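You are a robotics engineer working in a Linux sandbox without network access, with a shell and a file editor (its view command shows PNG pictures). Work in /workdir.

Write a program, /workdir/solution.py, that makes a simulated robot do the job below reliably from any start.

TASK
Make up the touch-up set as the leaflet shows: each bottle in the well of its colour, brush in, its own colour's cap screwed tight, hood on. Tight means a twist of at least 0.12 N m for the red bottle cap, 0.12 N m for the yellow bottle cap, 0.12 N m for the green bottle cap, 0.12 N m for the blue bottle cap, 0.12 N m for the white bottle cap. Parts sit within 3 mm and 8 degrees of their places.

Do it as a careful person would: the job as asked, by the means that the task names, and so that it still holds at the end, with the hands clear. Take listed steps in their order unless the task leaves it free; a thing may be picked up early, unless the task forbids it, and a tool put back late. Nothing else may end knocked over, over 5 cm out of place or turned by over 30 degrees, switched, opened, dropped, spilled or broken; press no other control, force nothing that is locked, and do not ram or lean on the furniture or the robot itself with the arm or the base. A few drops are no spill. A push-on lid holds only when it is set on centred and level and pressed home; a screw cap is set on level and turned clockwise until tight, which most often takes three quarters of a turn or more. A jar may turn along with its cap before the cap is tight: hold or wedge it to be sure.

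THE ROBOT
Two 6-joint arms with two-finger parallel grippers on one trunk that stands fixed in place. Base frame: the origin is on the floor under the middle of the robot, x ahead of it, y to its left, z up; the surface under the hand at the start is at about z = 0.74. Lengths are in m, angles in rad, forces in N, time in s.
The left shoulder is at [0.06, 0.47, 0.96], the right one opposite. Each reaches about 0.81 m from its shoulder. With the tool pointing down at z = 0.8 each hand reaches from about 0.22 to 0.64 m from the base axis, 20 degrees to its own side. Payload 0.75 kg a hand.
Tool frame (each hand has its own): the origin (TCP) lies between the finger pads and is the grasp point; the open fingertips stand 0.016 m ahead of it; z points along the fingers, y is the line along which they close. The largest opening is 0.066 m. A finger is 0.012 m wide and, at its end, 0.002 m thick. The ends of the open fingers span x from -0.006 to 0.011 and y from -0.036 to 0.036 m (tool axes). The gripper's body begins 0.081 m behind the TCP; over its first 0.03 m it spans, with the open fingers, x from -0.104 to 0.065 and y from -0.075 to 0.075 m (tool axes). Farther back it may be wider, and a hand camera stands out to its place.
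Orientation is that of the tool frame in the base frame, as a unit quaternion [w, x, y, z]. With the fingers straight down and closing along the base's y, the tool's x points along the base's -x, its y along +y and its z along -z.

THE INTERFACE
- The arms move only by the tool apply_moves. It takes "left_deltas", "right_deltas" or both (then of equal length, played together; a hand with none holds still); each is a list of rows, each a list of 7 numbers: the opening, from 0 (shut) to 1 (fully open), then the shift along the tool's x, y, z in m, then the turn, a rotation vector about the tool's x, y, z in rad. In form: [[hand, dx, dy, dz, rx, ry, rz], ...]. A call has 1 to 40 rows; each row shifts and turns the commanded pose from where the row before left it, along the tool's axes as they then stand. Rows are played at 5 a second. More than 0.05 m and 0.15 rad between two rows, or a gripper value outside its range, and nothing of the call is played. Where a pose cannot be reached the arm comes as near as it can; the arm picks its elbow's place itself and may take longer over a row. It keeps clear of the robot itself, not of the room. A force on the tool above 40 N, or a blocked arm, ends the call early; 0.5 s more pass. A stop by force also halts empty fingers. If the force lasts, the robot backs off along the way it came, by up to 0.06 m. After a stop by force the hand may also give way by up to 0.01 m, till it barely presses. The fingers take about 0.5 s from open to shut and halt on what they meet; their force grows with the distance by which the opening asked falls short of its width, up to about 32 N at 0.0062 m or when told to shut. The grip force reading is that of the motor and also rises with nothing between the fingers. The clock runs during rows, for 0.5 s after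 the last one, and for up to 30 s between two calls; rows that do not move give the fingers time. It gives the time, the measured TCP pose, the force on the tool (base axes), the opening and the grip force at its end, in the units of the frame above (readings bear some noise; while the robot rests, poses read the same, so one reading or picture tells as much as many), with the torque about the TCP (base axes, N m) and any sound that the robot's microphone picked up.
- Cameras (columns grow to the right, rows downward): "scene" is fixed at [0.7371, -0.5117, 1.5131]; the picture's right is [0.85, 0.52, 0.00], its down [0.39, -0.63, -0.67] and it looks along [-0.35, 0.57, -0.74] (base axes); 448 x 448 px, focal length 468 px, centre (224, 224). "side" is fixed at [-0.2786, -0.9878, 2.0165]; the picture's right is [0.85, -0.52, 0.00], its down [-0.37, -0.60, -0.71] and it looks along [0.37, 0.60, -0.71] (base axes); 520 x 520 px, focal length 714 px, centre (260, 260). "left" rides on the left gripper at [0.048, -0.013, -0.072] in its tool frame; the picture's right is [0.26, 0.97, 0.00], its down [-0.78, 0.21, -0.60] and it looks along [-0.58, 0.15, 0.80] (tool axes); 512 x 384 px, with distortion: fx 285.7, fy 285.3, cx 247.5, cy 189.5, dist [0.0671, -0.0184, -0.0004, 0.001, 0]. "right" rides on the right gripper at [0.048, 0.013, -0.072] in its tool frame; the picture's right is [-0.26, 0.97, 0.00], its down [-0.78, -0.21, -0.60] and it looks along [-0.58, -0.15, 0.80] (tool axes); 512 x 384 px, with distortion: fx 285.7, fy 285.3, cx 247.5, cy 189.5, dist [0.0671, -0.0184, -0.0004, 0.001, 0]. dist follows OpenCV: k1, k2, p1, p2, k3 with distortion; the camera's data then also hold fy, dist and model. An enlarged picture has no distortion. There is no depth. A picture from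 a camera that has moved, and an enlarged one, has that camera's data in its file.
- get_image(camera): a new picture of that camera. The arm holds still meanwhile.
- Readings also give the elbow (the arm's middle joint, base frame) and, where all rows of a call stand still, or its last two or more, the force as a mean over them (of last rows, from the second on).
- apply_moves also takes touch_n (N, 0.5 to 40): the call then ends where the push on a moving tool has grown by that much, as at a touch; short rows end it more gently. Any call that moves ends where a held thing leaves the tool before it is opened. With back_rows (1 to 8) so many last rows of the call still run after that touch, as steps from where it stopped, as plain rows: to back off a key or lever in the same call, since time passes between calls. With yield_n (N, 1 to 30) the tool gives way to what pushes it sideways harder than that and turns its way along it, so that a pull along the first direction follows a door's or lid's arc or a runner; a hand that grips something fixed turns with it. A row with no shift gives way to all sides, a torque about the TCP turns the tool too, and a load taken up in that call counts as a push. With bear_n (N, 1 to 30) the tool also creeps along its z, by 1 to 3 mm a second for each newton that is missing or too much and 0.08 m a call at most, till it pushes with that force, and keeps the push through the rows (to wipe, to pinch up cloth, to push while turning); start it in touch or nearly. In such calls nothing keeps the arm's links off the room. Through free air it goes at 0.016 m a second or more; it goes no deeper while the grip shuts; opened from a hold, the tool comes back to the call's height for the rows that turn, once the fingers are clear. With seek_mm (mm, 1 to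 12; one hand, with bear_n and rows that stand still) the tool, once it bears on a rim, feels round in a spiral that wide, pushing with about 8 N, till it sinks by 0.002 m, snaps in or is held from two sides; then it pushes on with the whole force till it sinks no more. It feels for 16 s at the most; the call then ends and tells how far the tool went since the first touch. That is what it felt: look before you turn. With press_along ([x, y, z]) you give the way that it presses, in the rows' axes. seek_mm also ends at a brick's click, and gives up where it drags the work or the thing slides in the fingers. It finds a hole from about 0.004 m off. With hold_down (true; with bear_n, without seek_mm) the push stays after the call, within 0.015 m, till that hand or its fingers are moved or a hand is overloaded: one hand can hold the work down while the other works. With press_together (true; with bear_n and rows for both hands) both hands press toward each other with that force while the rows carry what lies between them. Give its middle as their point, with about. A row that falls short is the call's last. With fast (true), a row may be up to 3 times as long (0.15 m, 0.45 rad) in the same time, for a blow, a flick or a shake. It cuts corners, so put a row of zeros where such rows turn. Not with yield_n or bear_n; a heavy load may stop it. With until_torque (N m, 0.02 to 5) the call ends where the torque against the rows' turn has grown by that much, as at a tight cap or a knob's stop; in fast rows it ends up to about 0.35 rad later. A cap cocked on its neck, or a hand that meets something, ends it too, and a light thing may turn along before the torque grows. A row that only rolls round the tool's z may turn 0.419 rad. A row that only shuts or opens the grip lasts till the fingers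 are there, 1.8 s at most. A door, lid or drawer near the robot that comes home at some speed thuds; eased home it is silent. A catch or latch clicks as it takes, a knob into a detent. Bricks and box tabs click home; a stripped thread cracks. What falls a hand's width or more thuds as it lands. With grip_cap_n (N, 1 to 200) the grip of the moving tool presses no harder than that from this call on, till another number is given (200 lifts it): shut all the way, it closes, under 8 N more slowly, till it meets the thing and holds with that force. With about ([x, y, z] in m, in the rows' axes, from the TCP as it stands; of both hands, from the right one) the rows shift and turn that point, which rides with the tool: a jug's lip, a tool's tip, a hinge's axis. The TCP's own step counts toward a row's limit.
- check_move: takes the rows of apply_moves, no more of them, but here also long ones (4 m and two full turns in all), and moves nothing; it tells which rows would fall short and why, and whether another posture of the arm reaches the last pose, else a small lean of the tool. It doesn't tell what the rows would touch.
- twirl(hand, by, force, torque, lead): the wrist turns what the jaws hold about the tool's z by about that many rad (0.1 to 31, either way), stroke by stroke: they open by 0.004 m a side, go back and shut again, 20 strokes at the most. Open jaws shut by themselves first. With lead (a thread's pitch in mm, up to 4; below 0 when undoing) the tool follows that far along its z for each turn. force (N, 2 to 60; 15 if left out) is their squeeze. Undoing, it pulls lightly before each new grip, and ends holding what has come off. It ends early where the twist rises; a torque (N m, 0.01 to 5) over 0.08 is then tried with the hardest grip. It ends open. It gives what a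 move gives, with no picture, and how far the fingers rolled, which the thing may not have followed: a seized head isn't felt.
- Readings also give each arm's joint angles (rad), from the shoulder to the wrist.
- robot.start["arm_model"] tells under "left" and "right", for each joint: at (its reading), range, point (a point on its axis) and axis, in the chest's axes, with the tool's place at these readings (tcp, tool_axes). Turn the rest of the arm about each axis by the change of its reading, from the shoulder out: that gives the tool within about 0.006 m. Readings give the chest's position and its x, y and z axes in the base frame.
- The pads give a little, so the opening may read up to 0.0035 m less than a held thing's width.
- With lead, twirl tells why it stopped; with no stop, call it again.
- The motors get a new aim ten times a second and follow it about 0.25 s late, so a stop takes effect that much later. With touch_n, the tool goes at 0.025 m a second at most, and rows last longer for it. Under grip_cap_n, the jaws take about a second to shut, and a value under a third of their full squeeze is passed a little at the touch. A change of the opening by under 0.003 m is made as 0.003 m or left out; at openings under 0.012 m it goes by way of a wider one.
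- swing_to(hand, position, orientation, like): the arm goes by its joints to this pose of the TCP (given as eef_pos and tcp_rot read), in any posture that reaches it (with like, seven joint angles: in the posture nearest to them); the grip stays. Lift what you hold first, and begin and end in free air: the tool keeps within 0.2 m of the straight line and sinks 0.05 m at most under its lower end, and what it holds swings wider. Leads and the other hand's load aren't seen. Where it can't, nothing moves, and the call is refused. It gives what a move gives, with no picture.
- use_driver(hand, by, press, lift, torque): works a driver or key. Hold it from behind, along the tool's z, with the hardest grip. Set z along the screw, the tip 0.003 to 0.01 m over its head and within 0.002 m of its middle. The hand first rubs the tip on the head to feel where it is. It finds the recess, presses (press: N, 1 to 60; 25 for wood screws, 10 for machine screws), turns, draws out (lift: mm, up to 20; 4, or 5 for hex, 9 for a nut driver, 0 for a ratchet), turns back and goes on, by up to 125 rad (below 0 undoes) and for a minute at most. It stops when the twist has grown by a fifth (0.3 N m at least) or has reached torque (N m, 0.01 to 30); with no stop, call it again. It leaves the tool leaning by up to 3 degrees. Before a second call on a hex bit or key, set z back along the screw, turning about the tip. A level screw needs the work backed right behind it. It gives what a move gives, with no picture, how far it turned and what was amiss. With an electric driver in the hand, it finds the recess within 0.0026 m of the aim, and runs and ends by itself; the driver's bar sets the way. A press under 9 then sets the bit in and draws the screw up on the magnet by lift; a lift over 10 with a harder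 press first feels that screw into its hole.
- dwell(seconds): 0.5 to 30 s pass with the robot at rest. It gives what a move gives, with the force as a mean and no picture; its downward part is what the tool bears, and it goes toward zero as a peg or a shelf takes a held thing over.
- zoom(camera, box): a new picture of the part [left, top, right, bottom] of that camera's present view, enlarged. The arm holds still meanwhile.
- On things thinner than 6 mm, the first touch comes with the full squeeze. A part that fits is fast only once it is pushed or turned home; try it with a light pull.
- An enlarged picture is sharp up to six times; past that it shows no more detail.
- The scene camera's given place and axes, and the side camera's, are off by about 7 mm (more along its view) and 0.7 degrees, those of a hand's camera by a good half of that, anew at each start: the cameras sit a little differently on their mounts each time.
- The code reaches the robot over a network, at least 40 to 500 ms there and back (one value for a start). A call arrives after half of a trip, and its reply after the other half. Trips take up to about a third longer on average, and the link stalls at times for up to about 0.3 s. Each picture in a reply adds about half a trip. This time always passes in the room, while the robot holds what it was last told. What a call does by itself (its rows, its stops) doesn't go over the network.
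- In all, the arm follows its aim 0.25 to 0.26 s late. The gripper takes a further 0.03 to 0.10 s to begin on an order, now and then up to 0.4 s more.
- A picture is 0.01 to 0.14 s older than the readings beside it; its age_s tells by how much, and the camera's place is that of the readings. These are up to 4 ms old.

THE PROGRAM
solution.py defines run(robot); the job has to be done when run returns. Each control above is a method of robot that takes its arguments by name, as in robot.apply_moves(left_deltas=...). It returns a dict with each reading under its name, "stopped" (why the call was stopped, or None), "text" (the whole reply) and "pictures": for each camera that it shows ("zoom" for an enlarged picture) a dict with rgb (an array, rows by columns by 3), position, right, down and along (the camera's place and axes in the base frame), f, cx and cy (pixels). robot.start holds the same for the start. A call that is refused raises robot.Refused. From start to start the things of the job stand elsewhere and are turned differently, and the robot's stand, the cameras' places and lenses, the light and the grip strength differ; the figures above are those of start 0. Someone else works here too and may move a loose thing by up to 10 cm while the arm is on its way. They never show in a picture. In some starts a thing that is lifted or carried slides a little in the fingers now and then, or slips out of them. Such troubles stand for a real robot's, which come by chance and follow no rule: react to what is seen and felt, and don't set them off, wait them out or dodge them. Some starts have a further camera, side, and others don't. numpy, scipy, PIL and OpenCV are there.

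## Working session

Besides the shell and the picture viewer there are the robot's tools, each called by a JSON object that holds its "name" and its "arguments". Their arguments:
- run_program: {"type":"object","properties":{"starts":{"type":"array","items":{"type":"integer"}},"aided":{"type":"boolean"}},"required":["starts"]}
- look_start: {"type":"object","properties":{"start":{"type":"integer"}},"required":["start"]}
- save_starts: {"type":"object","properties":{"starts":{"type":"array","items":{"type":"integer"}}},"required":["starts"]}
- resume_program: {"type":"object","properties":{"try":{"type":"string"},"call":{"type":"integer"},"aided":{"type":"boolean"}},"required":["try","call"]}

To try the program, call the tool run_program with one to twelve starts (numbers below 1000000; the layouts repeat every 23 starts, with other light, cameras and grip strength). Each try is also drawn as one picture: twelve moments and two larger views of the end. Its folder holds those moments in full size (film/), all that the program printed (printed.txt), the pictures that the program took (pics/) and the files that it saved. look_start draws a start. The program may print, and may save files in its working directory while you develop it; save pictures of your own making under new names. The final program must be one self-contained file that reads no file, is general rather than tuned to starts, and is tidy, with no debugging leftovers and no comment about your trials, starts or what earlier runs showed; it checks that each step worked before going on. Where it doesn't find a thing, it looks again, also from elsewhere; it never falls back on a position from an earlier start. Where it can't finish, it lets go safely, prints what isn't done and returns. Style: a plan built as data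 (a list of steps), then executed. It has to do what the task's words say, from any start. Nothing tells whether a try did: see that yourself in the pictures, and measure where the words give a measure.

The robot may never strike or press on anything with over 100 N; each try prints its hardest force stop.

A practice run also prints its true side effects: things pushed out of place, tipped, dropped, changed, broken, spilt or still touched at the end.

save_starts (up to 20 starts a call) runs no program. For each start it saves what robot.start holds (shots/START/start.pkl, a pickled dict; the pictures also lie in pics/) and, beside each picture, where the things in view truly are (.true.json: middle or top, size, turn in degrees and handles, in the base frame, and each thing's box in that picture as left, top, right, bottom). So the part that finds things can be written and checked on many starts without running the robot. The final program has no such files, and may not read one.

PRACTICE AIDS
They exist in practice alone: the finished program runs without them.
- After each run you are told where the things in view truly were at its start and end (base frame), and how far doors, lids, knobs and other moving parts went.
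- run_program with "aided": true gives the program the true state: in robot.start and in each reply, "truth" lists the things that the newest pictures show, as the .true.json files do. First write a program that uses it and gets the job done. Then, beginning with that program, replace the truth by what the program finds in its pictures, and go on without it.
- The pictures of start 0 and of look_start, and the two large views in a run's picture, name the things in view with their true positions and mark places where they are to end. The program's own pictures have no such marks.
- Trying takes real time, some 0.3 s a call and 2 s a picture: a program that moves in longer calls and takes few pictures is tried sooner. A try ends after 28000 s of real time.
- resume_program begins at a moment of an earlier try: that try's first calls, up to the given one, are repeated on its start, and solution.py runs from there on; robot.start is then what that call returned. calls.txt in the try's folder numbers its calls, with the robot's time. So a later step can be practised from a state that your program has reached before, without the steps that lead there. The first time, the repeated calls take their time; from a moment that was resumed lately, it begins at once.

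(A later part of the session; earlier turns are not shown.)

```bash
cd /workdir && cat src/60_world.py src/65_survey.py
```

```text
# ---------------------------------------------------------------- what stands where

STAND = block((-400, 190), (-620, 620), (700, 835))


@dataclass(eq=False)
class Thing:
    kind: str
    colour: str
    pose: np.ndarray                        # in the base frame, as last seen
    in_hand: np.ndarray = None              # in the tool frame, while it is held
    home: str = None                        # the colour of the well at which it has been put

    def __post_init__(self):
        self.shape = SHAPES[self.kind](self.colour)
        self.name = f'{self.colour} {self.kind}' if self.kind in ('bottle', 'cap') else self.kind

    @property
    def at(self):
        return self.pose[:3, 3]

    @property
    def axis(self):
        return self.pose[:3, 2]

    def solids(self, pose=None):
        return [(piece, self.pose if pose is None else pose) for piece in self.shape if piece.planes is not None]


def clearance(balls, poses, solids, most=0.025):
    """For each pose, the least distance of the balls that ride on it from the solids, up to `most`."""
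    poses = np.asarray(poses).reshape(-1, 4, 4)
    points = (balls[:, :3] @ poses[:, :3, :3].transpose(0, 2, 1) + poses[:, None, :3, 3]).reshape(-1, 3)
    radii = np.tile(balls[:, 3], len(poses))
    low, high = np.ascontiguousarray(points.T - radii - most), np.ascontiguousarray(points.T + radii + most)
    least, largest = low.min(1), high.max(1)
    room = np.full(len(points), most)
    for piece, pose in solids:
        box = carry(pose, piece.box)
        bottom, top = box.min(0), box.max(0)
        if (least > top).any() or (largest < bottom).any():
            continue
        near = np.flatnonzero((low[2] < top[2]) & (low[1] < top[1]) & (high[1] > bottom[1]) & (low[0] < top[0]) & (high[0] > bottom[0]))
        if len(near):
            room[near] = np.minimum(room[near], piece.distance(carry(inv(pose), points[near])) - radii[near])
    return room.reshape(len(poses), -1).min(1)


class World:
    """The arms, the fixed bench and the loose things, with safe ways to move among them and to look at them."""

    def __init__(self, robot):
        self.robot = robot
        self.arms = {side: Arm(robot, side) for side in SIDES}
        self.calibration = Calibration(self.arms.values(), shift((0.55, 0, TRAY_Z)))
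        self.fixed_cameras = {name: View(picture).told for name, picture in robot.start['pictures'].items() if name not in SIDES}
        self.things = []
        self.unexplored = [block((-235, 150), (-470, 500), (-42, 78))]

    @property
    def tray(self):
        return self.calibration.tray

    def at_well(self, kind, colour):
        return next((thing for thing in self.things if thing.kind == kind and thing.home == colour), None)

    def solids(self, *without, opaque=False):
        """All that stands in a hand's way, or only what stands in a camera's."""
        fixed = [(piece, self.tray) for piece in BENCH + self.unexplored * (not opaque) if piece.planes is not None]
        loose = [solid for thing in self.things if thing.in_hand is None and thing not in without for solid in thing.solids()]
        return fixed + [(STAND, np.eye(4))] + [solid for solid in loose if solid[0].look or not opaque]

    def balls(self, arm, opening=None):
        """The outline of a hand with what it holds."""
        balls = gripper_balls(arm.width if opening is None else opening, arm.mount)
        if arm.held:
            balls = np.vstack([balls, np.c_[carry(arm.held.in_hand, SKINS[arm.held.kind]), np.zeros(len(SKINS[arm.held.kind]))]])
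        return balls

    def route(self, arm, start, goal, margin=0.022):
        """Joint angles from start to goal, with the arm raised at the shoulder as far as it takes to clear everything."""
        balls, solids = self.balls(arm, max(arm.width, arm.opening)), self.solids()
        ends = clearance(balls, [arm.pose_at(start), arm.pose_at(goal)], solids, margin) - 0.002
        sweep = max(length(gap(arm.pose_at(a), arm.pose_at(b)) * (1, 1, 1, 0.12, 0.12, 0.12))
                    for a, b in itertools.pairwise(np.linspace(start, goal, 5))) * 4
        count = int(sweep / 0.012) + 2
        path, gone = np.linspace(start, goal, count), np.linspace(0, sweep, count)
        wanted = np.minimum(margin - 0.001, np.minimum(ends[0] + gone, ends[1] + sweep - gone))
        poses = np.array([arm.pose_at(joints) for joints in path])
        notch = np.array([spin(turn(Z * joints[0]) @ Y * -0.03, arm.shoulder) for joints in path])
        lift, low = np.zeros(count), np.arange(count)
        for _ in range(16):
            low = low[clearance(balls, poses[low], solids, margin) < wanted[low]]
            if not len(low):
                break
            lift[low] += 0.03
            poses[low] = notch[low] @ poses[low]
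        else:
            raise Trouble('no free way')
        apart = np.maximum(abs(gone[:, None] - gone) - 0.025, 0)
        path[:, 1] -= np.maximum(lift - 1.5 * apart, 0).max(1)
        return np.vstack([start, path, goal])

    def travel(self, arm, goal, pace=1.0):
        """Take a hand through free air to a pose."""
        joints = arm.joints_at(goal)
        if not np.isfinite(joints).all():
            raise Trouble('out of reach')
        if not arm.aim_known:
            arm.take_aim()
        route = self.route(arm, arm.joints, joints)
        poses = [arm.pose_at(joints) for joints in route]
        steps = np.array([gap(a, b) for a, b in itertools.pairwise(poses)])
        rows = np.max([np.linalg.norm(steps[:, :3], axis=1) / 0.036, np.linalg.norm(steps[:, 3:], axis=1) / 0.125,
                       abs(np.diff(route, axis=0)).max(1) / 0.16], 0)
        marks = np.r_[0, np.cumsum(rows / pace + 1e-9)]
        shares = eased(int(marks[-1] + 2.7)) * marks[-1]
        if arm.follow(np.stack([np.interp(shares, marks, column) for column in route.T], 1)):
            raise Trouble(f'the {arm.side} arm was stopped on its way')

    def park(self, arm):
        side = SIDES[arm.side]
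        pose = frame(turn(Z * side * -0.2) @ DOWN, (0.27, side * 0.43, 1.0))
        if length(gap(arm.pose, pose)) > 0.08:
            self.travel(arm, pose)

    def zoom(self, camera, pose, points):
        """A picture from a camera that stands at this pose, enlarged as far as still shows the points."""
        lens = self.robot.start['pictures'][camera]
        size = np.array(lens['rgb'].shape[1::-1], float)
        middle, share = size / 2, 1.0
        if points is not None:
            local = carry(inv(pose), points)
            flat = local[:, :2] / np.maximum(local[:, 2:], 0.02)
            pixels = np.clip(flat * lens['f'] + (lens['cx'], lens['cy']), 0, size)
            share = np.clip(((np.ptp(pixels, axis=0) + 24) / size).max(), 0.17, 1)
            middle = np.clip((pixels.min(0) + pixels.max(0)) / 2, size * share / 2, size * (1 - share / 2))
        box = np.r_[middle - size * share / 2, middle + size * share / 2].round().astype(int).tolist()
        return View(self.robot.zoom(camera=camera, box=box)['pictures']['zoom'])

    def gaze(self, camera, points=None):
        """A view from a fixed camera."""
        view = self.zoom(camera, self.fixed_cameras[camera], points)
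        view.pose = self.fixed_cameras[camera]
        view.screens = [solid for arm in self.arms.values() for solid in arm.solids()]
        return view

    def look(self, arm, points=None):
        """A view from a hand's camera."""
        view = self.zoom(arm.side, arm.pose @ arm.mount, points)
        arm.note_camera(view.told)
        view.arm, view.reading, view.width_held, view.held = arm, arm.reading, arm.width, arm.held
        return self.aligned(view)

    def aligned(self, view):
        """Place a hand camera's view by the newest calibration, with the hand's own fingers and load as screens."""
        arm = view.arm
        view.tool = arm.pose_at(view.reading + arm.errors[:6])
        view.pose = view.tool @ arm.mount
        view.screens = [(piece, view.tool) for piece in finger_shape(view.width_held)]
        return view

    def loads(self, arm):
        return arm.held.solids(arm.pose @ arm.held.in_hand) if arm.held else []

    def sight_tray(self, view):
        """Add what a view shows of the tray to the calibration."""
        arm = view.arm
        solids = [solid for thing in self.things if thing.in_hand is None and thing.kind != 'hood' for solid in thing.solids()]
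        spread = self.calibration.doubt(arm, self.tray[:3, 3])
        fit = fit_well(BENCH, self.tray, [view], spread * 2 + spread_of(1, 0.3), solids + self.loads(arm))
        fit = fit_shape(BENCH, fit.pose, [view], spread_of(8, 3), solids + self.loads(arm), seek=False)
        good = fit.support > 0.66 and fit.hold > 0.64 and fit.count > 40
        if good:
            self.calibration.saw_tray(arm, view, fit)
            self.aligned(view)
        TRACE('tray', view, [(BENCH, self.tray if good else fit.pose)], f'{fit.support:.2f} {fit.count} {fit.hold:.2f}')
        return good

    def sight_fingers(self, arm):
        """Find the camera's place on the hand from how it sees the fingers."""
        views, shapes = [], []
        for opening in (0.022, 0.05):
            arm.grip(opening)
            view = self.look(arm)
            eye = arm.told_mount[:3, 3]
            view.pose, view.screens = arm.told_mount, []
            shape = [Piece(piece.points - eye, piece.look) for piece in finger_shape(arm.width)]
            fit = fit_shape(shape, shift(eye), [view], spread_of(4, 0.2), start=views[-1].pose if views else None)
            fit = fit_shape(shape, shift(eye), [view], spread_of(4, 0.2), start=fit.pose)
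            fit = fit_shape(shape, shift(eye), [view], spread_of(4, 0.2), start=fit.pose, seek=False)
            TRACE('fingers', view, [(shape, fit.pose)], f'{fit.support:.2f}')
            views.append(fit)
        good = [fit for fit in views if fit.support > 0.6]
        if good:
            middle = np.mean([gap(shift(eye), fit.pose) for fit in good], 0)
            self.calibration.saw_fingers(arm, shift(eye) @ inv(nudged(shift(eye), middle)) @ arm.told_mount, good[-1].spread)
        return bool(good)

    def viewpoint(self, arm, point, distance=0.17, way=None, slant=0.45):
        """A free pose from which a hand's camera sees a point past the fingers, looking about along `way`
        and that far from straight down."""
        sight = unit(np.array([-0.22, 0.04 * SIDES[arm.side], 1]))
        outward = heading(point - arm.shoulder)
        rots = np.array([turn(Z * (outward + yaw)) @ turn(Y * -lean) @ DOWN
                         for yaw in np.arange(-5, 6) * 0.4 for lean in np.arange(-2, 7) * 0.16])
        poses = np.tile(np.eye(4), (len(rots), 1, 1))
        poses[:, :3, :3], poses[:, :3, 3] = rots, point - rots @ (arm.mount[:3, 3] + sight * distance)
        joints, sights = arm.joints_at(poses), rots @ sight
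        wish = np.sin(slant) * (level(outward) if way is None else way) - np.cos(slant) * Z
        cost = np.linalg.norm(sights - wish, axis=1) + 0.05 * abs(np.nan_to_num(joints - arm.joints)).max(1)
        order = [k for k in np.argsort(cost) if room_to_limits(joints[k]) > 0.03]
        for k in order[:25]:
            if clearance(self.balls(arm), poses[k], self.solids())[0] > 0.018:
                return poses[k], cost[k]
        return None, np.inf
# ---------------------------------------------------------------- the first look round

# Views for the left hand, mirrored for the right: the point looked at (tray frame, mm), from how far (m),
# along which heading (degrees) and how far from straight down (rad).
TOUR = [((0, 50), 0.30, -35, 0.50), ((0, 70), 0.23, 0, 0.45), ((-10, 70), 0.22, -60, 0.15), ((0, 40), 0.26, -90, 0.65),
        ((-130, 170), 0.28, -110, 0.45), ((-170, 390), 0.28, -90, 0.25), ((-180, 280), 0.30, 0, 0.15),
        ((-90, 380), 0.26, 20, 0.50), ((30, 400), 0.28, -60, 0.25), ((-40, 200), 0.28, 0, 0.60)]


def guess_tray(view):
    """The pose in which the tray's row of colour strips shows best."""
    places = np.stack(np.meshgrid(np.arange(0.33, 0.75, 0.003), np.arange(-0.25, 0.3, 0.004), TRAY_Z), -1)[:, :, 0]
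    guesses = []
    for yaw in np.arange(-4, 5) * 0.04:
        def tone(xs, k):
            offsets = corners(xs, (k - 2) * WELL_PITCH + np.array([-8, 8]), (0,)) @ turn(Z * yaw).T
            return tones(np.mean([view.sample(view.project(places + offset)[0]) for offset in offsets], 0))

        white, blue, green, yellow, red = (tone((-20, 20), k) - tone((0,), k) for k in range(len(COLOURS)))
        score = np.clip([white[..., 0], -blue[..., 2], -green[..., 1], yellow[..., 0], yellow[..., 2], red[..., 1]], 0.01, 1).prod(0)
        guesses.append((score.max(), frame(turn(Z * yaw), places.reshape(-1, 3)[score.argmax()])))
    return max(guesses, key=lambda guess: guess[0])[1]


def find_tray(world):
    """Find the tray roughly, with the fixed cameras or else with a hand's."""
    middle = carry(world.tray, corners((-120, 120), (-200, 250), (0,)))

    def views():
        for camera in world.fixed_cameras:
            yield world.gaze(camera, middle)
        for x, arm in itertools.product((0.48, 0.6), world.arms.values()):
            use(world, arm)
            pose = world.viewpoint(arm, np.array([x, 0.08 * SIDES[arm.side], TRAY_Z]), 0.34, X)[0]
            if pose is not None:
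                world.travel(arm, pose)
                yield world.look(arm)

    for view in views():
        fit = fit_shape(BENCH, guess_tray(view), [view], spread_of((5, 5, 8), (1.5, 1.5, 2)))
        TRACE('find tray', view, [(BENCH, fit.pose)], f'{fit.support:.2f} {fit.count}')
        if fit.support > 0.65 and fit.count > 60:
            world.calibration.guess = world.calibration.tray = frame(turn(Z * heading(fit.pose[:3, 0])), (*fit.pose[:2, 3], TRAY_Z))
            return
    raise Trouble('found no tray')


def tour(world, arm, stops):
    """Take a hand's camera to these stops and return its views."""
    use(world, arm)
    side, views = SIDES[arm.side], []
    arm.opening = FULL_OPENING
    for (x, y), distance, bearing, slant in stops:
        point = carry(world.tray, np.array([x, y * side, -15]) * MM)
        pose = world.viewpoint(arm, point, distance, level(bearing * side * DEG), slant)[0]
        if pose is not None:
            world.travel(arm, pose)
            views.append(world.look(arm))
            world.sight_tray(views[-1])
    return views
```

```bash
cd /workdir && cat src/62_finding.py tools/evalfind.py tools/recs.py
```

```text
# ---------------------------------------------------------------- finding things by their colours

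LOOK_NAMES = COLOURS + ('dark',)
UNKNOWN = 255
GRID = 5 * MM

# Points within each kind, and the look that they have where it isn't the thing's own colour.
PROBES = {'bottle': [(corners((-12, 0, 12), (-12, 0, 12), (-25, -12, 2, 15)), None), (ring(6, 24, 4), 'white')],
          'cap': [(np.vstack([ring(10.5, z, 8) for z in (-11, 0, 11)]), None)],
          'brush': [(np.vstack([ring(5.5, 17, 5), ring(5.5, 25, 5), corners((0,), (0,), np.arange(-13, 12, 4))]), None),
                    (corners((0,), (0,), np.arange(-24, -16, 1.3)), 'dark')],
          'hood': [(corners((-4.5, 4.5), (-22, -11, 0, 11, 22), (35, 46)), None)]}
CORES = {'bottle': -5, 'cap': 0, 'brush': 21, 'hood': 40.5}       # the height of each kind's thickest part on its axis, mm
# The ways in which each kind rests on a level top: the lean of its axis (degrees), and the height of its middle (mm).
STANCES = {'bottle': ((0, 28.5), (90, 15)), 'cap': ((0, 13.5), (90, 13)), 'brush': ((90, 8), (180, 27)), 'hood': ((0, 49.5), (90, 28))}


def ramp(values, low, high):
    return np.clip((values - low) / (high - low), 0, 1)


def backdrop(tone, ground):
    """The tones of a ground round each pixel, leaving out what stands on it."""
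    size = ground.shape[::-1]
    small, known = (cv2.resize(np.float32(image), (size[0] // 8, size[1] // 8), interpolation=cv2.INTER_AREA) for image in (tone, ground))
    known = known > 0.95
    if not known.any():
        return np.full_like(tone, np.nan)
    mean = usual = np.median(small[known], 0)
    for _ in range(3):
        weight = np.float32(known / (1 + (((small - mean) / (0.3, 0.08, 0.08)) ** 2).sum(-1)) ** 2)[..., None]
        mean = (cv2.GaussianBlur(small * weight, (0, 0), 5) + 1e-4 * usual) / (cv2.GaussianBlur(weight, (0, 0), 5)[..., None] + 1e-4)
    return cv2.resize(mean, size)


def classify(view, tray):
    """How much each pixel has each of the looks, in per cent; UNKNOWN where the bench itself might have that look."""
    tone = tones(view.rgb)
    light, redness, yellowness = np.moveaxis(tone, -1, 0)
    hidden, leaflet, case = view.cover(view.screens, 4), view.cover([(LEAFLET, tray)]), view.cover([(piece, tray) for piece in TRAY], 2)
    board, table, free = view.cover([(BOARD, tray)], -1), view.cover([(TABLE, tray)], -3), ~(hidden | leaflet | case)
    wood, grey = backdrop(tone, board & free), backdrop(tone, table & ~board & free)
    warmth = wood[..., 1] + wood[..., 2]
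    on_wood = ramp((redness + yellowness) / np.where(warmth > 0.13, warmth, np.nan), 0.8, 0.45)
    on_wood *= ramp(light - wood[..., 0] - 0.35 * case, -0.6, -0.35)
    on_grey = np.where(grey[..., 0] < 5.4, ramp(light - grey[..., 0], 0.03, 0.2), np.nan)
    plain = ramp(np.hypot(redness, yellowness), 0.3, 0.2)
    looks = np.stack([plain * np.where(board, on_wood, np.where(table, on_grey, np.nan)),
                      ramp(yellowness, -0.15, -0.3), ramp(np.minimum(-redness, yellowness), 0.03, 0.18),
                      ramp(yellowness - 0.5 * redness, 0.27, 0.42) * ramp(redness, -0.12, -0.04), ramp(redness, 0.3, 0.5),
                      plain * ramp(light - np.where(table & ~board & free, grey[..., 0], wood[..., 0]), -0.2, -0.5)], -1)
    strips = view.cover([(piece, tray) for piece in TRAY if piece.facing is not None], 2)
    looks[hidden] = looks[leaflet | strips, :-1] = looks[case, -1] = np.nan
    return np.nan_to_num(looks * 100, nan=UNKNOWN).astype(np.uint8)


class Evidence:
    """What a set of views tells of the looks of points in space."""

    def __init__(self, world, views):
        self.views = views
        self.looks = [classify(view, world.tray) for view in views]
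        self.depths = [view.depths([(piece, world.tray) for piece in BENCH if piece.planes is not None]) for view in views]

    def explain(self, thing):
        """Count the pixels on a thing that has been found for no other."""
        for view, looks in zip(self.views, self.looks):
            if thing.kind == 'hood':
                looks[view.cover(thing.solids(), 2), LOOK_NAMES.index('white')] = UNKNOWN
            looks[view.cover([solid for solid in thing.solids() if solid[0].look], 2)] = UNKNOWN

    def near(self, point):
        """The same, of only the views that show what lies round a point."""
        part = copy.copy(self)
        keep = [k for k, view in enumerate(self.views) if view.sees(point + corners(*[(-25, 25)] * 3)).any()]
        part.views, part.looks, part.depths = ([column[k] for k in keep] for column in (self.views, self.looks, self.depths))
        return part

    def __call__(self, points):
        """For each point and look, the share of the views in which it has that look; less where few show it."""
        flat = points.reshape(-1, 3)
        total, count = np.zeros((2, len(flat), len(LOOK_NAMES)), np.float32)
        for view, looks, depths in zip(self.views, self.looks, self.depths):
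            pixels, depth = view.project(flat)
            seen = np.flatnonzero(view.inside(pixels))
            columns, rows = (pixels[seen] + 0.5).astype(int).T
            values, depth = looks[rows, columns], depth[seen]
            sharpness = np.minimum(view.f * MM / np.maximum(depth, 0.02), 1) ** 2 * (depth < depths[rows, columns] + MM)
            weight = np.float32(sharpness)[:, None] * (values != UNKNOWN)
            total[seen] += weight * values
            count[seen] += weight
        return (total / (count + 0.15) / 100).reshape(*points.shape[:-1], -1)

    def score(self, kind, colour, poses):
        """How well a thing of this kind and colour would match the views in each pose (0 to 1).
        Glare and labels look white, so that counts in part for any colour."""
        points = np.vstack([points for points, _ in PROBES[kind]])
        looks = [LOOK_NAMES.index(look or colour) for points, look in PROBES[kind] for _ in points]
        shares = self(points @ poses[:, :3, :3].transpose(0, 2, 1) + poses[:, None, :3, 3])
        own = shares[:, np.arange(len(points)), looks]
        return np.minimum(own * (1 + shares[..., 0] * (np.array(looks) > 0)), 1).mean(1)

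    def peaks(self, tray):
        """For each look, the places over the bench that have it more fully than those round them."""
        axes = np.meshgrid(np.arange(-0.235, 0.16, GRID), np.arange(-0.5, 0.53, GRID), np.arange(-0.038, 0.085, GRID), indexing='ij')
        points = carry(tray, np.stack(axes, -1))
        full = ndimage.gaussian_filter(self(points), (0.7, 0.7, 0.7, 0), mode='constant')
        tops = (full == ndimage.maximum_filter(full, (3, 3, 3, 1))) & (full > 0.3)
        return {look: points[tops[..., k]] for k, look in enumerate(LOOK_NAMES)}


def rest_poses(tray, kind, core):
    """Poses in which a thing would rest on the board or the table with its core over this point."""
    on_board = BOARD.distance(carry(inv(tray), core) * (1, 1, 0) + BOARD.middle * Z) < 0
    rots = [(yaw[:3, :3] @ turn(Y * lean * DEG), height) for lean, height in STANCES[kind] for yaw in YAWS[::3 if lean == 90 else 5]]
    return np.array([frame(rot, (*(core - rot[:, 2] * CORES[kind] * MM)[:2], (BOARD_Z if on_board else TABLE_Z) + height * MM))
                     for rot, height in rots])


def climb(evidence, kind, colour, poses, freedom):
    """Better each pose's match by ever narrower random nudges. Returns those that end apart, best first, with their scores."""
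    dice, count = np.random.default_rng(0), len(poses)
    for size in (1, 0.8, 0.6, 0.45, 0.3, 0.2):
        trials = np.repeat(poses, 20, 0)
        deltas = dice.normal(size=(len(trials), 6)) * freedom * size * np.repeat((GRIPS[kind][2][0] / 4 * MM, 20 * DEG), 3)
        deltas[::20] = 0
        core = trials[:, :3, 2] * CORES[kind] * MM
        trials[:, :3, :3] = Rotation.from_rotvec(deltas[:, 3:]).as_matrix() @ trials[:, :3, :3]
        trials[:, :3, 3] += deltas[:, :3] + core - trials[:, :3, 2] * CORES[kind] * MM
        scores = evidence.score(kind, colour, trials).reshape(count, -1)
        poses, scores = trials[scores.argmax(1) + 20 * np.arange(count)], scores.max(1)
    kept = []
    for k in np.argsort(-scores):
        if all(poses[k, :3, 2] @ pose[:3, 2] < 0.95 or length(gap(pose, poses[k])[:3]) > 0.006 for pose, _ in kept):
            kept.append((poses[k], scores[k]))
    return kept


def best_views(views, thing, solids, most=5):
    """The views that show a thing largest."""
    points = carry(thing.pose, PROBES[thing.kind][0][0])
    worth = np.array([view.sees(points, solids).mean() * min(view.f * MM / length(view.eye - thing.at), 2) for view in views])
    return [views[k] for k in np.argsort(-worth)[:most] if worth[k] > 0.25]


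def matches(world, evidence, kind, colour, cores, resting):
    """Things that match the views with their cores near these points, resting level or anyhow, each with its merit (0 to 1)."""
    guesses, solids = [], world.solids(opaque=True)
    for core in cores:
        part = evidence.near(core)
        if resting:
            poses = rest_poses(world.tray, kind, core)
        else:
            poses = np.array([frame(rot, core - rot[:, 2] * CORES[kind] * MM) for rot in Rotation.random(300, random_state=0).as_matrix()])
            poses = poses[np.argsort(-part.score(kind, colour, poses))[:12]]
        guesses += [(score, pose, part) for pose, score in climb(part, kind, colour, poses, (1, 1, 0, 0, 0, 1) if resting else 1)[:4]]
    for score, pose, part in sorted(guesses, key=lambda guess: -guess[0])[:6]:
        if score > 0.4:
            thing = Thing(kind, colour, pose)
            spread = spread_of((3, 3, 1), (1, 1, 10)) if resting else spread_of(2.5, 8)
            fit = fit_shape(thing.shape, pose, best_views(part.views, thing, solids), spread, solids)
            thing.pose = fit.pose
            yield thing, 0.4 * part.score(kind, colour, fit.pose[None])[0] + 0.6 * fit.support * min(fit.count / 40, 1)


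def find(world, evidence, peaks, kind, colour):
    """The best match for a thing among the peaks of its colour, if it is good enough."""
    ball = corners(*[(-1, 1)] * 3) * {'bottle': 10, 'cap': 7}.get(kind, 3.5)
    fullness = evidence(peaks[:, None] + ball)[..., LOOK_NAMES.index(colour)].mean(1)
    cores = []
    for k in np.argsort(-fullness):
        if fullness[k] > 0.3 and len(cores) < 14 and all(length(peaks[k] - core) > 0.015 for core in cores):
            cores.append(peaks[k])
    best, most, log = None, 0.5, []
    for some, resting in ((cores[:3], True), (cores[3:], True), (cores[:6], False)):
        for thing, merit in matches(world, evidence, kind, colour, some, resting):
            merit -= 0.07 * (not resting)
            log.append(merit)
            if merit > most:
                best, most = thing, merit
            if most > 0.76:
                break
        if most > 0.72:
            break
    TRACE('find', None, (), f'{colour} {kind} {most:.2f} of ' + ' '.join(f'{m:.2f}' for m in log))
    return best


INVENTORY = ([('bottle', colour) for colour in COLOURS[1:]] + [('cap', colour) for colour in COLOURS[1:]]
             + [('hood', 'dark'), ('bottle', 'white'), ('cap', 'white')] + [('brush', 'white')] * len(COLOURS))


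def missing(world):
    wanted = list(INVENTORY)
    for thing in world.things:
        wanted.remove((thing.kind, thing.colour))
    return wanted


def find_things(world, views):
    """Look through the views for each thing whose place isn't known."""
    evidence = Evidence(world, views)
    for thing in world.things:
        evidence.explain(thing)
    peaks = evidence.peaks(world.tray)
    for kind, colour in missing(world):
        thing = find(world, evidence, peaks[colour], kind, colour)
        if thing:
            world.things.append(thing)
            evidence.explain(thing)
import sys; sys.path.insert(0,'/workdir/tools')
from recs import *
out=[]
sol.TRACE=lambda tag,v=None,i=(),t='': out.append(t)
def compare(w,true):
    line=[]
    for t in true:
        c=[o for o in w.things if o.kind==t.kind and o.colour==t.colour]
        o=min(c,key=lambda o:length(o.at-t.at),default=None)
        d=length(o.at-t.at)*1e3 if o else 999; a=np.arccos(np.clip(o.axis@t.axis,-1,1))/DEG if o else 0
        if t.kind=='cap': a=min(a,180-a)
        if t.kind=='bottle' and t.axis[2]<.5: a=0
        elif o and t.kind in('bottle','hood'): a=max(a,abs((heading(o.pose[:3,0])-heading(t.pose[:3,0]))/DEG%90-45)*-1+45)
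        if d>3 or a>5: line.append(f'{t.name} d{d:.0f} a{a:.0f}')
    return line
if __name__=='__main__':
  for s in map(int,sys.argv[1:]):
    w,true,hand,fixed,zooms=setup(s); w.things=[]; out.clear(); t0=time.time()
    find_things(w,hand+fixed)
    print(s,f'{time.time()-t0:.0f}s',len(true),compare(w,true)); print('    ',' | '.join(o.replace('0.','.') for o in out if len(o.split())>6 or float(o.split()[2])<.72))
# load survey records offline
import sys; sys.path.insert(0,'/workdir/tools')
from offline import *
import sol
def rec_of(s): return pickle.load(open(sorted(glob.glob(f'/workdir/runs/*_start{s}/rec.pkl'))[-1],'rb'))
def unpack(d,w=None):
    v=View.__new__(View); v.__dict__.update(d); v.rgb=d['rgb'].astype(np.float32); v.screens=[]
    if 'arm' in d and w: v.arm=w.arms[d['arm']]; w.aligned(v)
    return v
def sheet(ims,cols,out='/tmp/m.png',scale=1):
    ims=[cv2.resize(np.clip(i,0,255).astype(np.uint8),None,fx=scale,fy=scale,interpolation=cv2.INTER_AREA) for i in ims]
    h=max(i.shape[0] for i in ims); wd=max(i.shape[1] for i in ims); W=np.zeros((h*-(-len(ims)//cols),wd*cols,3),np.uint8)
    for k,i in enumerate(ims): W[k//cols*h:k//cols*h+i.shape[0],k%cols*wd:k%cols*wd+i.shape[1]]=i if i.ndim==3 else i[...,None]
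    cv2.imwrite(out,W[:,:,::-1])
def things_of(r):
    out=[]
    for t in r['truth'][::-1]:
        n_=t['name']; kind='bottle' if 'touch-up bottle' in n_ else 'cap' if 'bottle cap' in n_ else 'brush' if 'brush insert' in n_ else 'hood' if 'hood' in n_ else None
        if kind is None: continue
        P=tpose(t)
        if kind=='hood': P=P@spin(Z*np.pi/2)
        col=n_.split()[0] if kind in('bottle','cap') else 'dark' if kind=='hood' else 'white'
        if not any(o.kind==kind and (length(o.at-P[:3,3])<.008 or kind!='brush' and o.colour==col) for o in out): out.append(Thing(kind,col,P))
    return out
def setup(s):
    r=rec_of(s); f=Fake.__new__(Fake); f.start=r['start']; w=World(f)
    for k,a in w.arms.items(): a.errors=r['errors'][k]; a.reading=r['park'][k]; a.width=.05
    w.calibration.tray=r['tray']; T=r['tray']@inv(tray_of(s))
    true=things_of(r)
    for t in true: t.pose=T@t.pose
    hand=[unpack(d,w) for d in r['hand']]; fixed=[]
    arms=[so for a in w.arms.values() for so in a.solids()]
    for k,(cam,d) in enumerate(r['fixed']):
        v=unpack(d); v.screens=arms; v.name=cam
        if k%4==0:
            fit=fit_shape(BENCH,w.tray,[v],spread_of(14,.8)); fit=fit_shape(BENCH,w.tray,[v],spread_of(14,.8),start=fit.pose,seek=False)
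            w.fixed_cameras[cam]=w.tray@inv(fit.pose)@v.pose; ok=fit.support>.6 and fit.count>50
        v.pose=w.fixed_cameras[cam]
        if ok: fixed.append(v)
    zooms=[]
    for cam,col,d in r['zooms']:
        v=unpack(d,w); v.name=cam
        if cam in w.fixed_cameras: v.pose=w.fixed_cameras[cam]; v.screens=arms
        zooms.append((col,v))
    return w,true,hand,fixed,zooms
```

```bash
cd /workdir && cat src/70_plan.py src/80_hands.py src/90_job.py
```

```text
# ---------------------------------------------------------------- choosing grips and relays

# Where each kind is gripped on its axis, how far the fingertips reach past that, and its widths across y and x (mm).
GRIPS = {'bottle': (9, 6, (30, 30)), 'cap': (4, 5, (26,)), 'brush': (21, 4, (16,)), 'hood': (41, 5, (50, 14))}
REST_HEIGHTS = {'bottle': (28.5, 15), 'cap': (13.5, 13), 'brush': (None, 8), 'hood': (49.5, None)}     # standing, lying
SPARE = 6 * MM                  # room beside each open finger
BACK_OFF = shift(-0.045 * Z)
STROKE_STEP = 7.5 * DEG


def grip_of(kind, yaw, pitch):
    """A tool pose in a thing's frame."""
    height, depth, _ = GRIPS[kind]
    return frame(turn(Z * yaw) @ turn(Y * pitch) @ DOWN, Z * height * MM) @ shift(np.array([-3, 0, depth - 16]) * MM)


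def grips_of(kind):
    """All tool poses in which a thing can be gripped, and its width in each."""
    widths = GRIPS[kind][2]
    pairs = list(itertools.product(range(4 if len(widths) > 1 else 1), np.arange(-24, 24) * 7.5 * DEG))
    return (np.array([grip_of(kind, face * np.pi / 2, pitch) for face, pitch in pairs]),
            np.array([widths[face % 2] * MM for face, _ in pairs]))


def likenesses(kind, pose):
    """The poses that can't be told from this one; of a lying round thing, those with a level y."""
    if kind == 'bottle':
        return pose[None]
    if kind != 'hood':
        if abs(pose[2, 2]) > 0.95:
            return pose @ YAWS
        pose = pose @ spin(Z * np.arctan2(pose[2, 1], pose[2, 0]))
    return pose @ YAWS[::12]


def posture_cost(arm, tools):
    """How awkward the arm is in each of these tool poses."""
    joints = arm.joints_at(tools)
    room = room_to_limits(joints)
    cost = 5 * (1 + tools[..., 2, 2]) + 15 * np.maximum(0.2 - room, 0) + 0.15 * abs(np.nan_to_num(joints[..., 5]))
    return np.where(room > 0.02, cost, np.inf)


def crowding_cost(arm, tools, opening, solids):
    """How near the gripper comes to the solids in each of these tool poses."""
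    balls = gripper_balls(opening, arm.mount)
    tips = balls[:, 2] > 0.008
    near, far = clearance(balls[tips], tools, solids, 0.008), clearance(balls[~tips], tools, solids, 0.012)
    return np.where((near > -0.001) & (far > 0.002), 3 * (1 - near / 0.008) ** 2 + 12 * (1 - far / 0.012) ** 2, np.inf)


def free_spots(world, thing):
    """Places on the board with room round them, spread over it."""
    grid = carry(world.tray, corners(np.arange(-172, 100, 15), np.arange(-330, 331, 15), (45,)))
    solids = world.solids(thing)
    column = np.array([(0, 0, z, 0) for z in (-0.015, 0.01)])
    low = [solid for solid in solids if carry(solid[1], solid[0].points)[:, 2].max() > BOARD_Z + 0.004]
    column[:, 2] = (-0.07, -0.045)
    room = clearance(column, [shift(point) for point in grid], low, 0.06)
    spots = []
    for k in np.argsort(0.03 * grid[:, 0] + 0.01 * abs(grid[:, 1]) - room):
        if room[k] > 0.032 and all(length(grid[k] - spot) > 0.055 for spot in spots):
            spots.append(grid[k])
    return np.array(spots) * (1, 1, 0) + BOARD_Z * Z


def relay_places(world, thing):
    """Ways to leave a thing on the board for a new grip, each with its likenesses."""
    standing, lying = REST_HEIGHTS[thing.kind]
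    stances = [shift(Z * standing * MM)] if standing else []
    if lying and (not standing or thing.axis[2] < 0.7):
        flat = frame(turn(Y * np.pi / 2), np.array([-GRIPS[thing.kind][0], 0, lying]) * MM)
        stances += list(flat @ YAWS[::6]) if thing.kind == 'bottle' else [flat]
    kinds = []
    for stance in stances:
        alike = len(likenesses(thing.kind, stance))
        kinds += [likenesses(thing.kind, yaw @ stance) for yaw in (YAWS[:1] if alike == 24 else YAWS[::2])]
    return [shift(spot) @ poses for spot in free_spots(world, thing) for poses in kinds]


@dataclass
class Leg:
    """One carry of a thing in one grip."""
    arm: Arm
    grip: np.ndarray
    width: float
    start: np.ndarray
    end: np.ndarray
    last: bool


def plan_leg(world, thing, goal):
    """The first leg of the easiest way to get a thing to its goal, if need be by way of relays on the board."""
    places = [likenesses(thing.kind, thing.pose), likenesses(thing.kind, goal)] + relay_places(world, thing)
    poses, place = np.concatenate(places), np.repeat(np.arange(len(places)), [len(p) for p in places])
    firsts = np.searchsorted(place, np.arange(len(places)))
    grips, widths = grips_of(thing.kind)
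    arms, solids = list(world.arms.values()), world.solids(thing)
    upward = poses[:, 2, :3]
    rows, columns = np.nonzero((abs(upward @ grips[:, :3, 1].T) < 0.25) & (upward @ grips[:, :3, 2].T < -0.48))
    cost = np.full((len(poses), 2, len(grips)), np.inf, np.float32)
    for a, arm in enumerate(arms):
        cost[rows, a, columns] = posture_cost(arm, poses[rows] @ grips[columns])
    load = np.c_[SKINS[thing.kind], np.zeros(len(SKINS[thing.kind]))]
    checked = set()

    def check(p, a):
        checked.add((p, a))
        rows, columns = np.nonzero(np.isfinite(cost[:, a]) & (place == p)[:, None])
        tools = poses[rows] @ grips[columns]
        extra = np.where(np.isfinite(posture_cost(arms[a], tools @ BACK_OFF) + posture_cost(arms[a], shift(0.04 * Z) @ tools)), 0, np.inf)
        for width in np.unique(widths[columns]):
            same = widths[columns] == width
            extra[same] += np.maximum(crowding_cost(arms[a], tools[same], min(width + 2 * SPARE, FULL_OPENING), solids),
                                      crowding_cost(arms[a], shift(0.02 * Z) @ tools[same], width, solids))
        if p > 1:
            room = clearance(load, [shift(z * Z) @ poses[rows[0]] for z in (0.015, 0.03, 0.045)], solids, 0.015).min()
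            extra += 600 * (0.015 - room) if room > 0.006 else np.inf
        cost[rows, a, columns] += extra

    check(0, 0), check(0, 1), check(1, 0), check(1, 1)
    while True:
        left = np.where(np.arange(len(places)) == 1, 0, np.inf)
        for _ in range(4):
            onward = cost + np.where(place == 0, np.inf, left[place])[:, None, None].astype(np.float32)
            total = cost + onward.min(0) + 10
            left = np.minimum(left, np.minimum.reduceat(total.min((1, 2)), firsts))
        if not np.isfinite(left[0]):
            raise Trouble(f'no grip gets the {thing.name} to its place')
        legs, p = [], 0
        while p != 1:
            k, a, g = np.unravel_index(total[place == p].argmin(), total[place == p].shape)
            legs.append((a, g, firsts[p] + k, onward[:, a, g].argmin()))
            p = place[legs[-1][3]]
        new = {(place[k], a) for a, _, *ends in legs for k in ends} - checked
        if not new:
            a, g, start, end = legs[0]
            TRACE('plan', None, (), f'{thing.name} {left[0]:.1f} ' + ' | '.join(f'{arms[a].side} face{g // 48} pitch{(g % 48 - 24) * 7.5} to {poses[e][:3, 3].round(3)}' for a, g, s, e in legs) + f' checks {len(checked)}')
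            return Leg(arms[a], grips[g], widths[g], poses[start], poses[end], len(legs) == 1)
        for p, a in new:
            check(p, a)


def plan_strokes(world, cap):
    """The arm, and its grips from first to last, for the longest clockwise stroke on a cap that sits on its bottle."""
    best, solids = (0, None, None), world.solids(cap)
    for arm, pitch in itertools.product(world.arms.values(), np.arange(-7, 8) * 7.5 * DEG):
        grips = np.array([grip_of('cap', -k * STROKE_STEP, pitch) for k in range(48)])
        tools = cap.pose @ grips
        cost = posture_cost(arm, tools) + posture_cost(arm, tools @ BACK_OFF) * 0.01
        fit = np.isfinite(cost)
        if fit.any():
            cost[fit] += crowding_cost(arm, tools[fit], (GRIPS['cap'][2][0] + 8) * MM, solids)
        for first in np.flatnonzero(np.isfinite(cost)):
            span = np.arange(first, first + 28) % 48
            worth = np.arange(28) / (8 + np.arange(28)) / (10 + np.maximum.accumulate(cost[span]))
            if worth.max() > best[0]:
                best = worth.max(), arm, grips[span[:worth.argmax() + 1]]
    if best[1] is None:
        raise Trouble(f'no room to turn the {cap.name}')
    return best[1:]
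# ---------------------------------------------------------------- picking up and putting down

def raised(pose, by):
    return shift(Z * by) @ pose


def use(world, arm):
    """Give this arm the table."""
    for other in world.arms.values():
        if other is not arm:
            world.park(other)


def locate(world, thing, views, reach=7):
    """Fit a thing that rests on the bench to the views, near where it was last seen. Returns whether it is there."""
    spread = spread_of((reach, reach, 1), (0.7, 0.7, reach * 1.5))
    fit = fit_shape(thing.shape, thing.pose, views, spread, world.solids(thing))
    TRACE('locate', views[-1], [(thing.shape, fit.pose)], f'{thing.name} {fit.support:.2f} {fit.count} {(gap(thing.pose, fit.pose) / (MM, MM, MM, DEG, DEG, DEG)).round(1)}')
    good = fit.support > 0.45 and fit.count > 20
    if good:
        thing.pose = fit.pose
    return good


def sight_load(world, arm):
    """See how the held thing sits in the fingers."""
    thing = arm.held
    view = world.look(arm, carry(arm.pose @ thing.in_hand, SKINS[thing.kind] * 1.3))
    guess = view.tool @ thing.in_hand
    about = carry(guess, Z * GRIPS[thing.kind][0] * MM) - guess[:3, 3]
    lever = np.eye(6)
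    lever[:3, 3:] = np.cross(about, np.eye(3)).T
    spread = lever @ spread_of((2, 0.4, 2), (1, 5, 1), view.tool[:3, :3]) @ lever.T
    fit = fit_shape(thing.shape, guess, [view], spread)
    TRACE('load', view, [(thing.shape, fit.pose)], f'{thing.name} {fit.support:.2f} {fit.count} {(gap(thing.in_hand, inv(view.tool) @ fit.pose) / (MM, MM, MM, DEG, DEG, DEG)).round(1)}')
    if fit.support > 0.5 and fit.count > 15:
        thing.in_hand = inv(view.tool) @ fit.pose


def take(world, arm, thing, width):
    """Shut the fingers on a thing."""
    arm.grip(0)
    TRACE('take', None, (), f'{thing.name} width {arm.width / MM:.1f} of {width / MM:.1f}')
    if not width - 5 * MM < arm.width < width + 3 * MM:
        arm.grip(width + 2 * SPARE)
        arm.slide(arm.pose @ BACK_OFF)
        raise Trouble(f'missed the {thing.name}')
    in_hand = inv(arm.pose) @ thing.pose
    middle = carry(in_hand, Z * GRIPS[thing.kind][0] * MM)
    across = in_hand[:3, np.argmax(abs(in_hand[1, :3]))] if len(GRIPS[thing.kind][2]) > 1 else unit(Y - in_hand[:3, 2] * in_hand[1, 2])
    squared = spin(swing(across * np.sign(across[1]), Y), middle)
    arm.held, thing.in_hand = thing, shift(-middle[1] * Y) @ squared @ in_hand


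def pick(world, thing, leg):
    arm = leg.arm
    use(world, arm)
    thing.pose = leg.start
    arm.opening = min(leg.width + 2 * SPARE + 4 * MM, FULL_OPENING)
    world.travel(arm, thing.pose @ leg.grip @ BACK_OFF)
    if not locate(world, thing, [world.look(arm, carry(thing.pose, SKINS[thing.kind] * 1.6))]):
        raise Trouble(f'the {thing.name} is not where it was')
    arm.opening = leg.width + 2 * SPARE
    goal = thing.pose @ leg.grip
    arm.slide(goal @ shift(-0.018 * Z))
    arm.slide(shift(0.4 * (carry(goal, -0.018 * Z) - arm.pose[:3, 3])) @ goal, 0.01)
    TRACE('at grip', None, (), (gap(arm.pose, goal) / (MM, MM, MM, DEG, DEG, DEG)).round(1))
    take(world, arm, thing, leg.width)
    arm.slide(raised(arm.pose, 0.04))


def release(world, arm):
    """Open the fingers and draw them back."""
    thing = arm.held
    thing.pose = arm.pose @ thing.in_hand
    arm.held = thing.in_hand = None
    arm.grip(arm.width + 2 * SPARE)
    arm.slide(arm.pose @ BACK_OFF)


def put_down(world, arm, pose):
    thing = arm.held
    world.travel(arm, raised(pose, 0.03) @ inv(thing.in_hand))
    sight_load(world, arm)
    goal = pose @ inv(thing.in_hand)
    arm.slide(raised(goal, 0.006))
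    arm.slide(goal, 0.006, force=-0.5 * Z)
    TRACE('down', None, (), (gap(arm.pose, goal) / (MM, MM, MM, DEG, DEG, DEG)).round(1))
    release(world, arm)
    thing.pose = pose


def fetch(world, thing, goal):
    """Take a thing up in a grip that suits its goal. Returns the arm and the pose in which it is to arrive."""
    for _ in range(5):
        leg = plan_leg(world, thing, goal)
        pick(world, thing, leg)
        if leg.last:
            return leg.arm, leg.end
        put_down(world, leg.arm, leg.end)
    raise Trouble(f'found no grip for the {thing.name}')
# ---------------------------------------------------------------- the steps of the job

SEATS = {'bottle': 10, 'brush': 23.7, 'cap': 42, 'hood': 29.5}      # heights of the middles over the tray's top, mm
THREAD_DEPTH, THREAD_PITCH = 5 * MM, 2.4 * MM
FEELERS = np.array([(0, 0), (0, 0), (1.5, 0), (-1.5, 0), (0, 1.5), (0, -1.5), (2, 2), (-2, -2), (2, -2), (-2, 2)]) * MM


def seat_of(world, kind, colour):
    """Where a thing belongs. A bottle's label, on its -y side, faces the robot."""
    y = 0 if kind == 'hood' else (COLOURS.index(colour) - 2) * WELL_PITCH
    seat = world.tray @ frame(turn(Z * -np.pi / 2 * (kind == 'bottle')), np.array([0, y, SEATS[kind]]) * MM)
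    if kind in ('brush', 'cap'):
        seat[:2, 3] = world.at_well('bottle', colour).at[:2]
    return seat


def lower(world, arm, goal, mouths):
    """Lower the held thing straight down to its goal. `mouths` are the heights at which it might land on a rim;
    where it does, it is lifted and tried again a little to one side."""
    thing = arm.held

    def miss():
        return (arm.pose @ thing.in_hand)[:3, 3] - goal[:3, 3]

    def go(height, aside, **options):
        arm.slide(shift((*aside, height)) @ goal @ inv(thing.in_hand), 0.008, **options)
        TRACE('lower', None, (), f'h {height / MM:.0f} aside {(aside / MM).round(1)} miss {((miss() - Z * height) / MM).round(1)} F {arm.force}')

    trim = np.zeros(2)
    for mouth in mouths:
        for feeler in FEELERS:
            if miss()[2] < mouth + 0.002 and mouth == mouths[0]:
                go(mouth + 0.016, trim + feeler)
                sight_load(world, arm)
            if miss()[2] > mouth + 0.01:
                go(mouth + 0.005, trim + feeler)
                trim -= 0.4 * (miss()[:2] - feeler)
            depth = max(mouth - 0.008, -0.002)
            go(depth, trim + feeler, force=-0.5 * Z)
            if miss()[2] < max(mouth - 0.003, 0.002) or arm.force[2] < 6:
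                break
            go(mouth + 0.012, trim + feeler)
            sight_load(world, arm)
        else:
            raise Trouble(f'the {thing.name} would not go in')
    if miss()[2] > 0.001:
        go(-0.001, trim + feeler, force=-0.5 * Z)


def bring(world, thing, colour, above, mouths):
    """Fetch a thing, lower it to `above` its seat and let go."""
    arm, end = fetch(world, thing, raised(seat_of(world, thing.kind, colour), above))
    world.travel(arm, raised(end, mouths[0] + 0.025) @ inv(thing.in_hand))
    sight_load(world, arm)
    world.sight_tray(world.look(arm))
    end[:3, 3] = seat_of(world, thing.kind, colour)[:3, 3] + Z * above
    lower(world, arm, end, mouths)
    release(world, arm)
    return arm, end


def confirm(world, arm, thing, colour, seat):
    """Look whether a thing has come to rest in its seat."""
    thing.pose = seat
    found = locate(world, thing, [world.look(arm, carry(seat, SKINS[thing.kind] * 1.4))], 3)
    if not found or length(gap(seat, thing.pose)[:3]) > 3.5 * MM:
        raise Trouble(f'the {thing.name} is not in its place')
    thing.home = colour


def seat_bottle(world, bottle, colour):
    arm, seat = bring(world, bottle, colour, 0, [0.0185])
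    confirm(world, arm, bottle, colour, seat)


def seat_brush(world, brush, colour):
    arm, end = bring(world, brush, colour, 0.002, [0.040])
    confirm(world, arm, brush, colour, raised(end, -0.002))


def seat_cap(world, cap, colour):
    arm, end = bring(world, cap, colour, THREAD_DEPTH, [0.017, 0.005])
    confirm(world, arm, cap, colour, end)


def tighten(world, cap, colour):
    """Turn a cap on, stroke by stroke, till two strokes in a row are stopped by its twist."""
    width = GRIPS['cap'][2][0] * MM
    arm, grips = plan_strokes(world, cap)
    use(world, arm)
    arm.opening = width + 0.008
    world.travel(arm, cap.pose @ grips[0] @ BACK_OFF)
    locate(world, cap, [world.look(arm, carry(cap.pose, SKINS['cap'] * 1.4))], 3)
    TRACE('strokes', None, (), f'{arm.side} {len(grips)} tilt {np.arccos(-grips[0][2, 2]) / DEG:.0f}')
    arm.slide(cap.pose @ grips[0])
    lead = np.array([shift(-Z * THREAD_PITCH * k * STROKE_STEP / (2 * np.pi)) for k in range(len(grips))])
    lowest, turned, stalled = seat_of(world, 'cap', colour)[2, 3], 0.0, False
    while turned < 8 * np.pi:
        arm.grip(0)
        if abs(arm.width - width + 0.0015) > 0.002:
            break
        before = heading(arm.pose[:3, 1])
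        stopped = arm.follow(arm.joints_at(lead @ cap.pose @ grips)[1:], force=-0.5 * Z, until_torque=0.2 if stalled else 0.14)
        stroke = wrap(before - heading(arm.pose[:3, 1]) - 2.5) + 2.5
        TRACE('stroke', None, (), f'{stroke / DEG:.0f} total {(turned + stroke) / DEG:.0f} w {arm.width / MM:.1f} T {arm.torque} F {arm.force} off {((arm.pose @ inv(grips[min(int(round(stroke / STROKE_STEP)), len(grips) - 1)]))[:3, 3] - cap.at).round(4) / MM}')
        arm.grip(width + 0.008)
        turned += stroke
        twisted = stopped is not None and 'torque' in stopped
        if twisted and stalled and stroke < 30 * DEG:
            arm.slide(arm.pose @ BACK_OFF)
            return
        stalled = twisted
        cap.pose = raised(cap.pose, max(-THREAD_PITCH * stroke / (2 * np.pi), lowest - cap.at[2]))
        if not arm.aim_known:
            arm.take_aim()
        arm.follow(arm.joints_at(cap.pose @ grips[:max(int(stroke / STROKE_STEP), 1)][::-1]))
    arm.grip(width + 2 * SPARE)
    arm.slide(arm.pose @ BACK_OFF)
    raise Trouble(f'the {cap.name} would not tighten')


def seat_hood(world, hood, _):
    arm, seat = bring(world, hood, None, 0, [0.076, 0.02])
    confirm(world, arm, hood, 'all', seat)
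```

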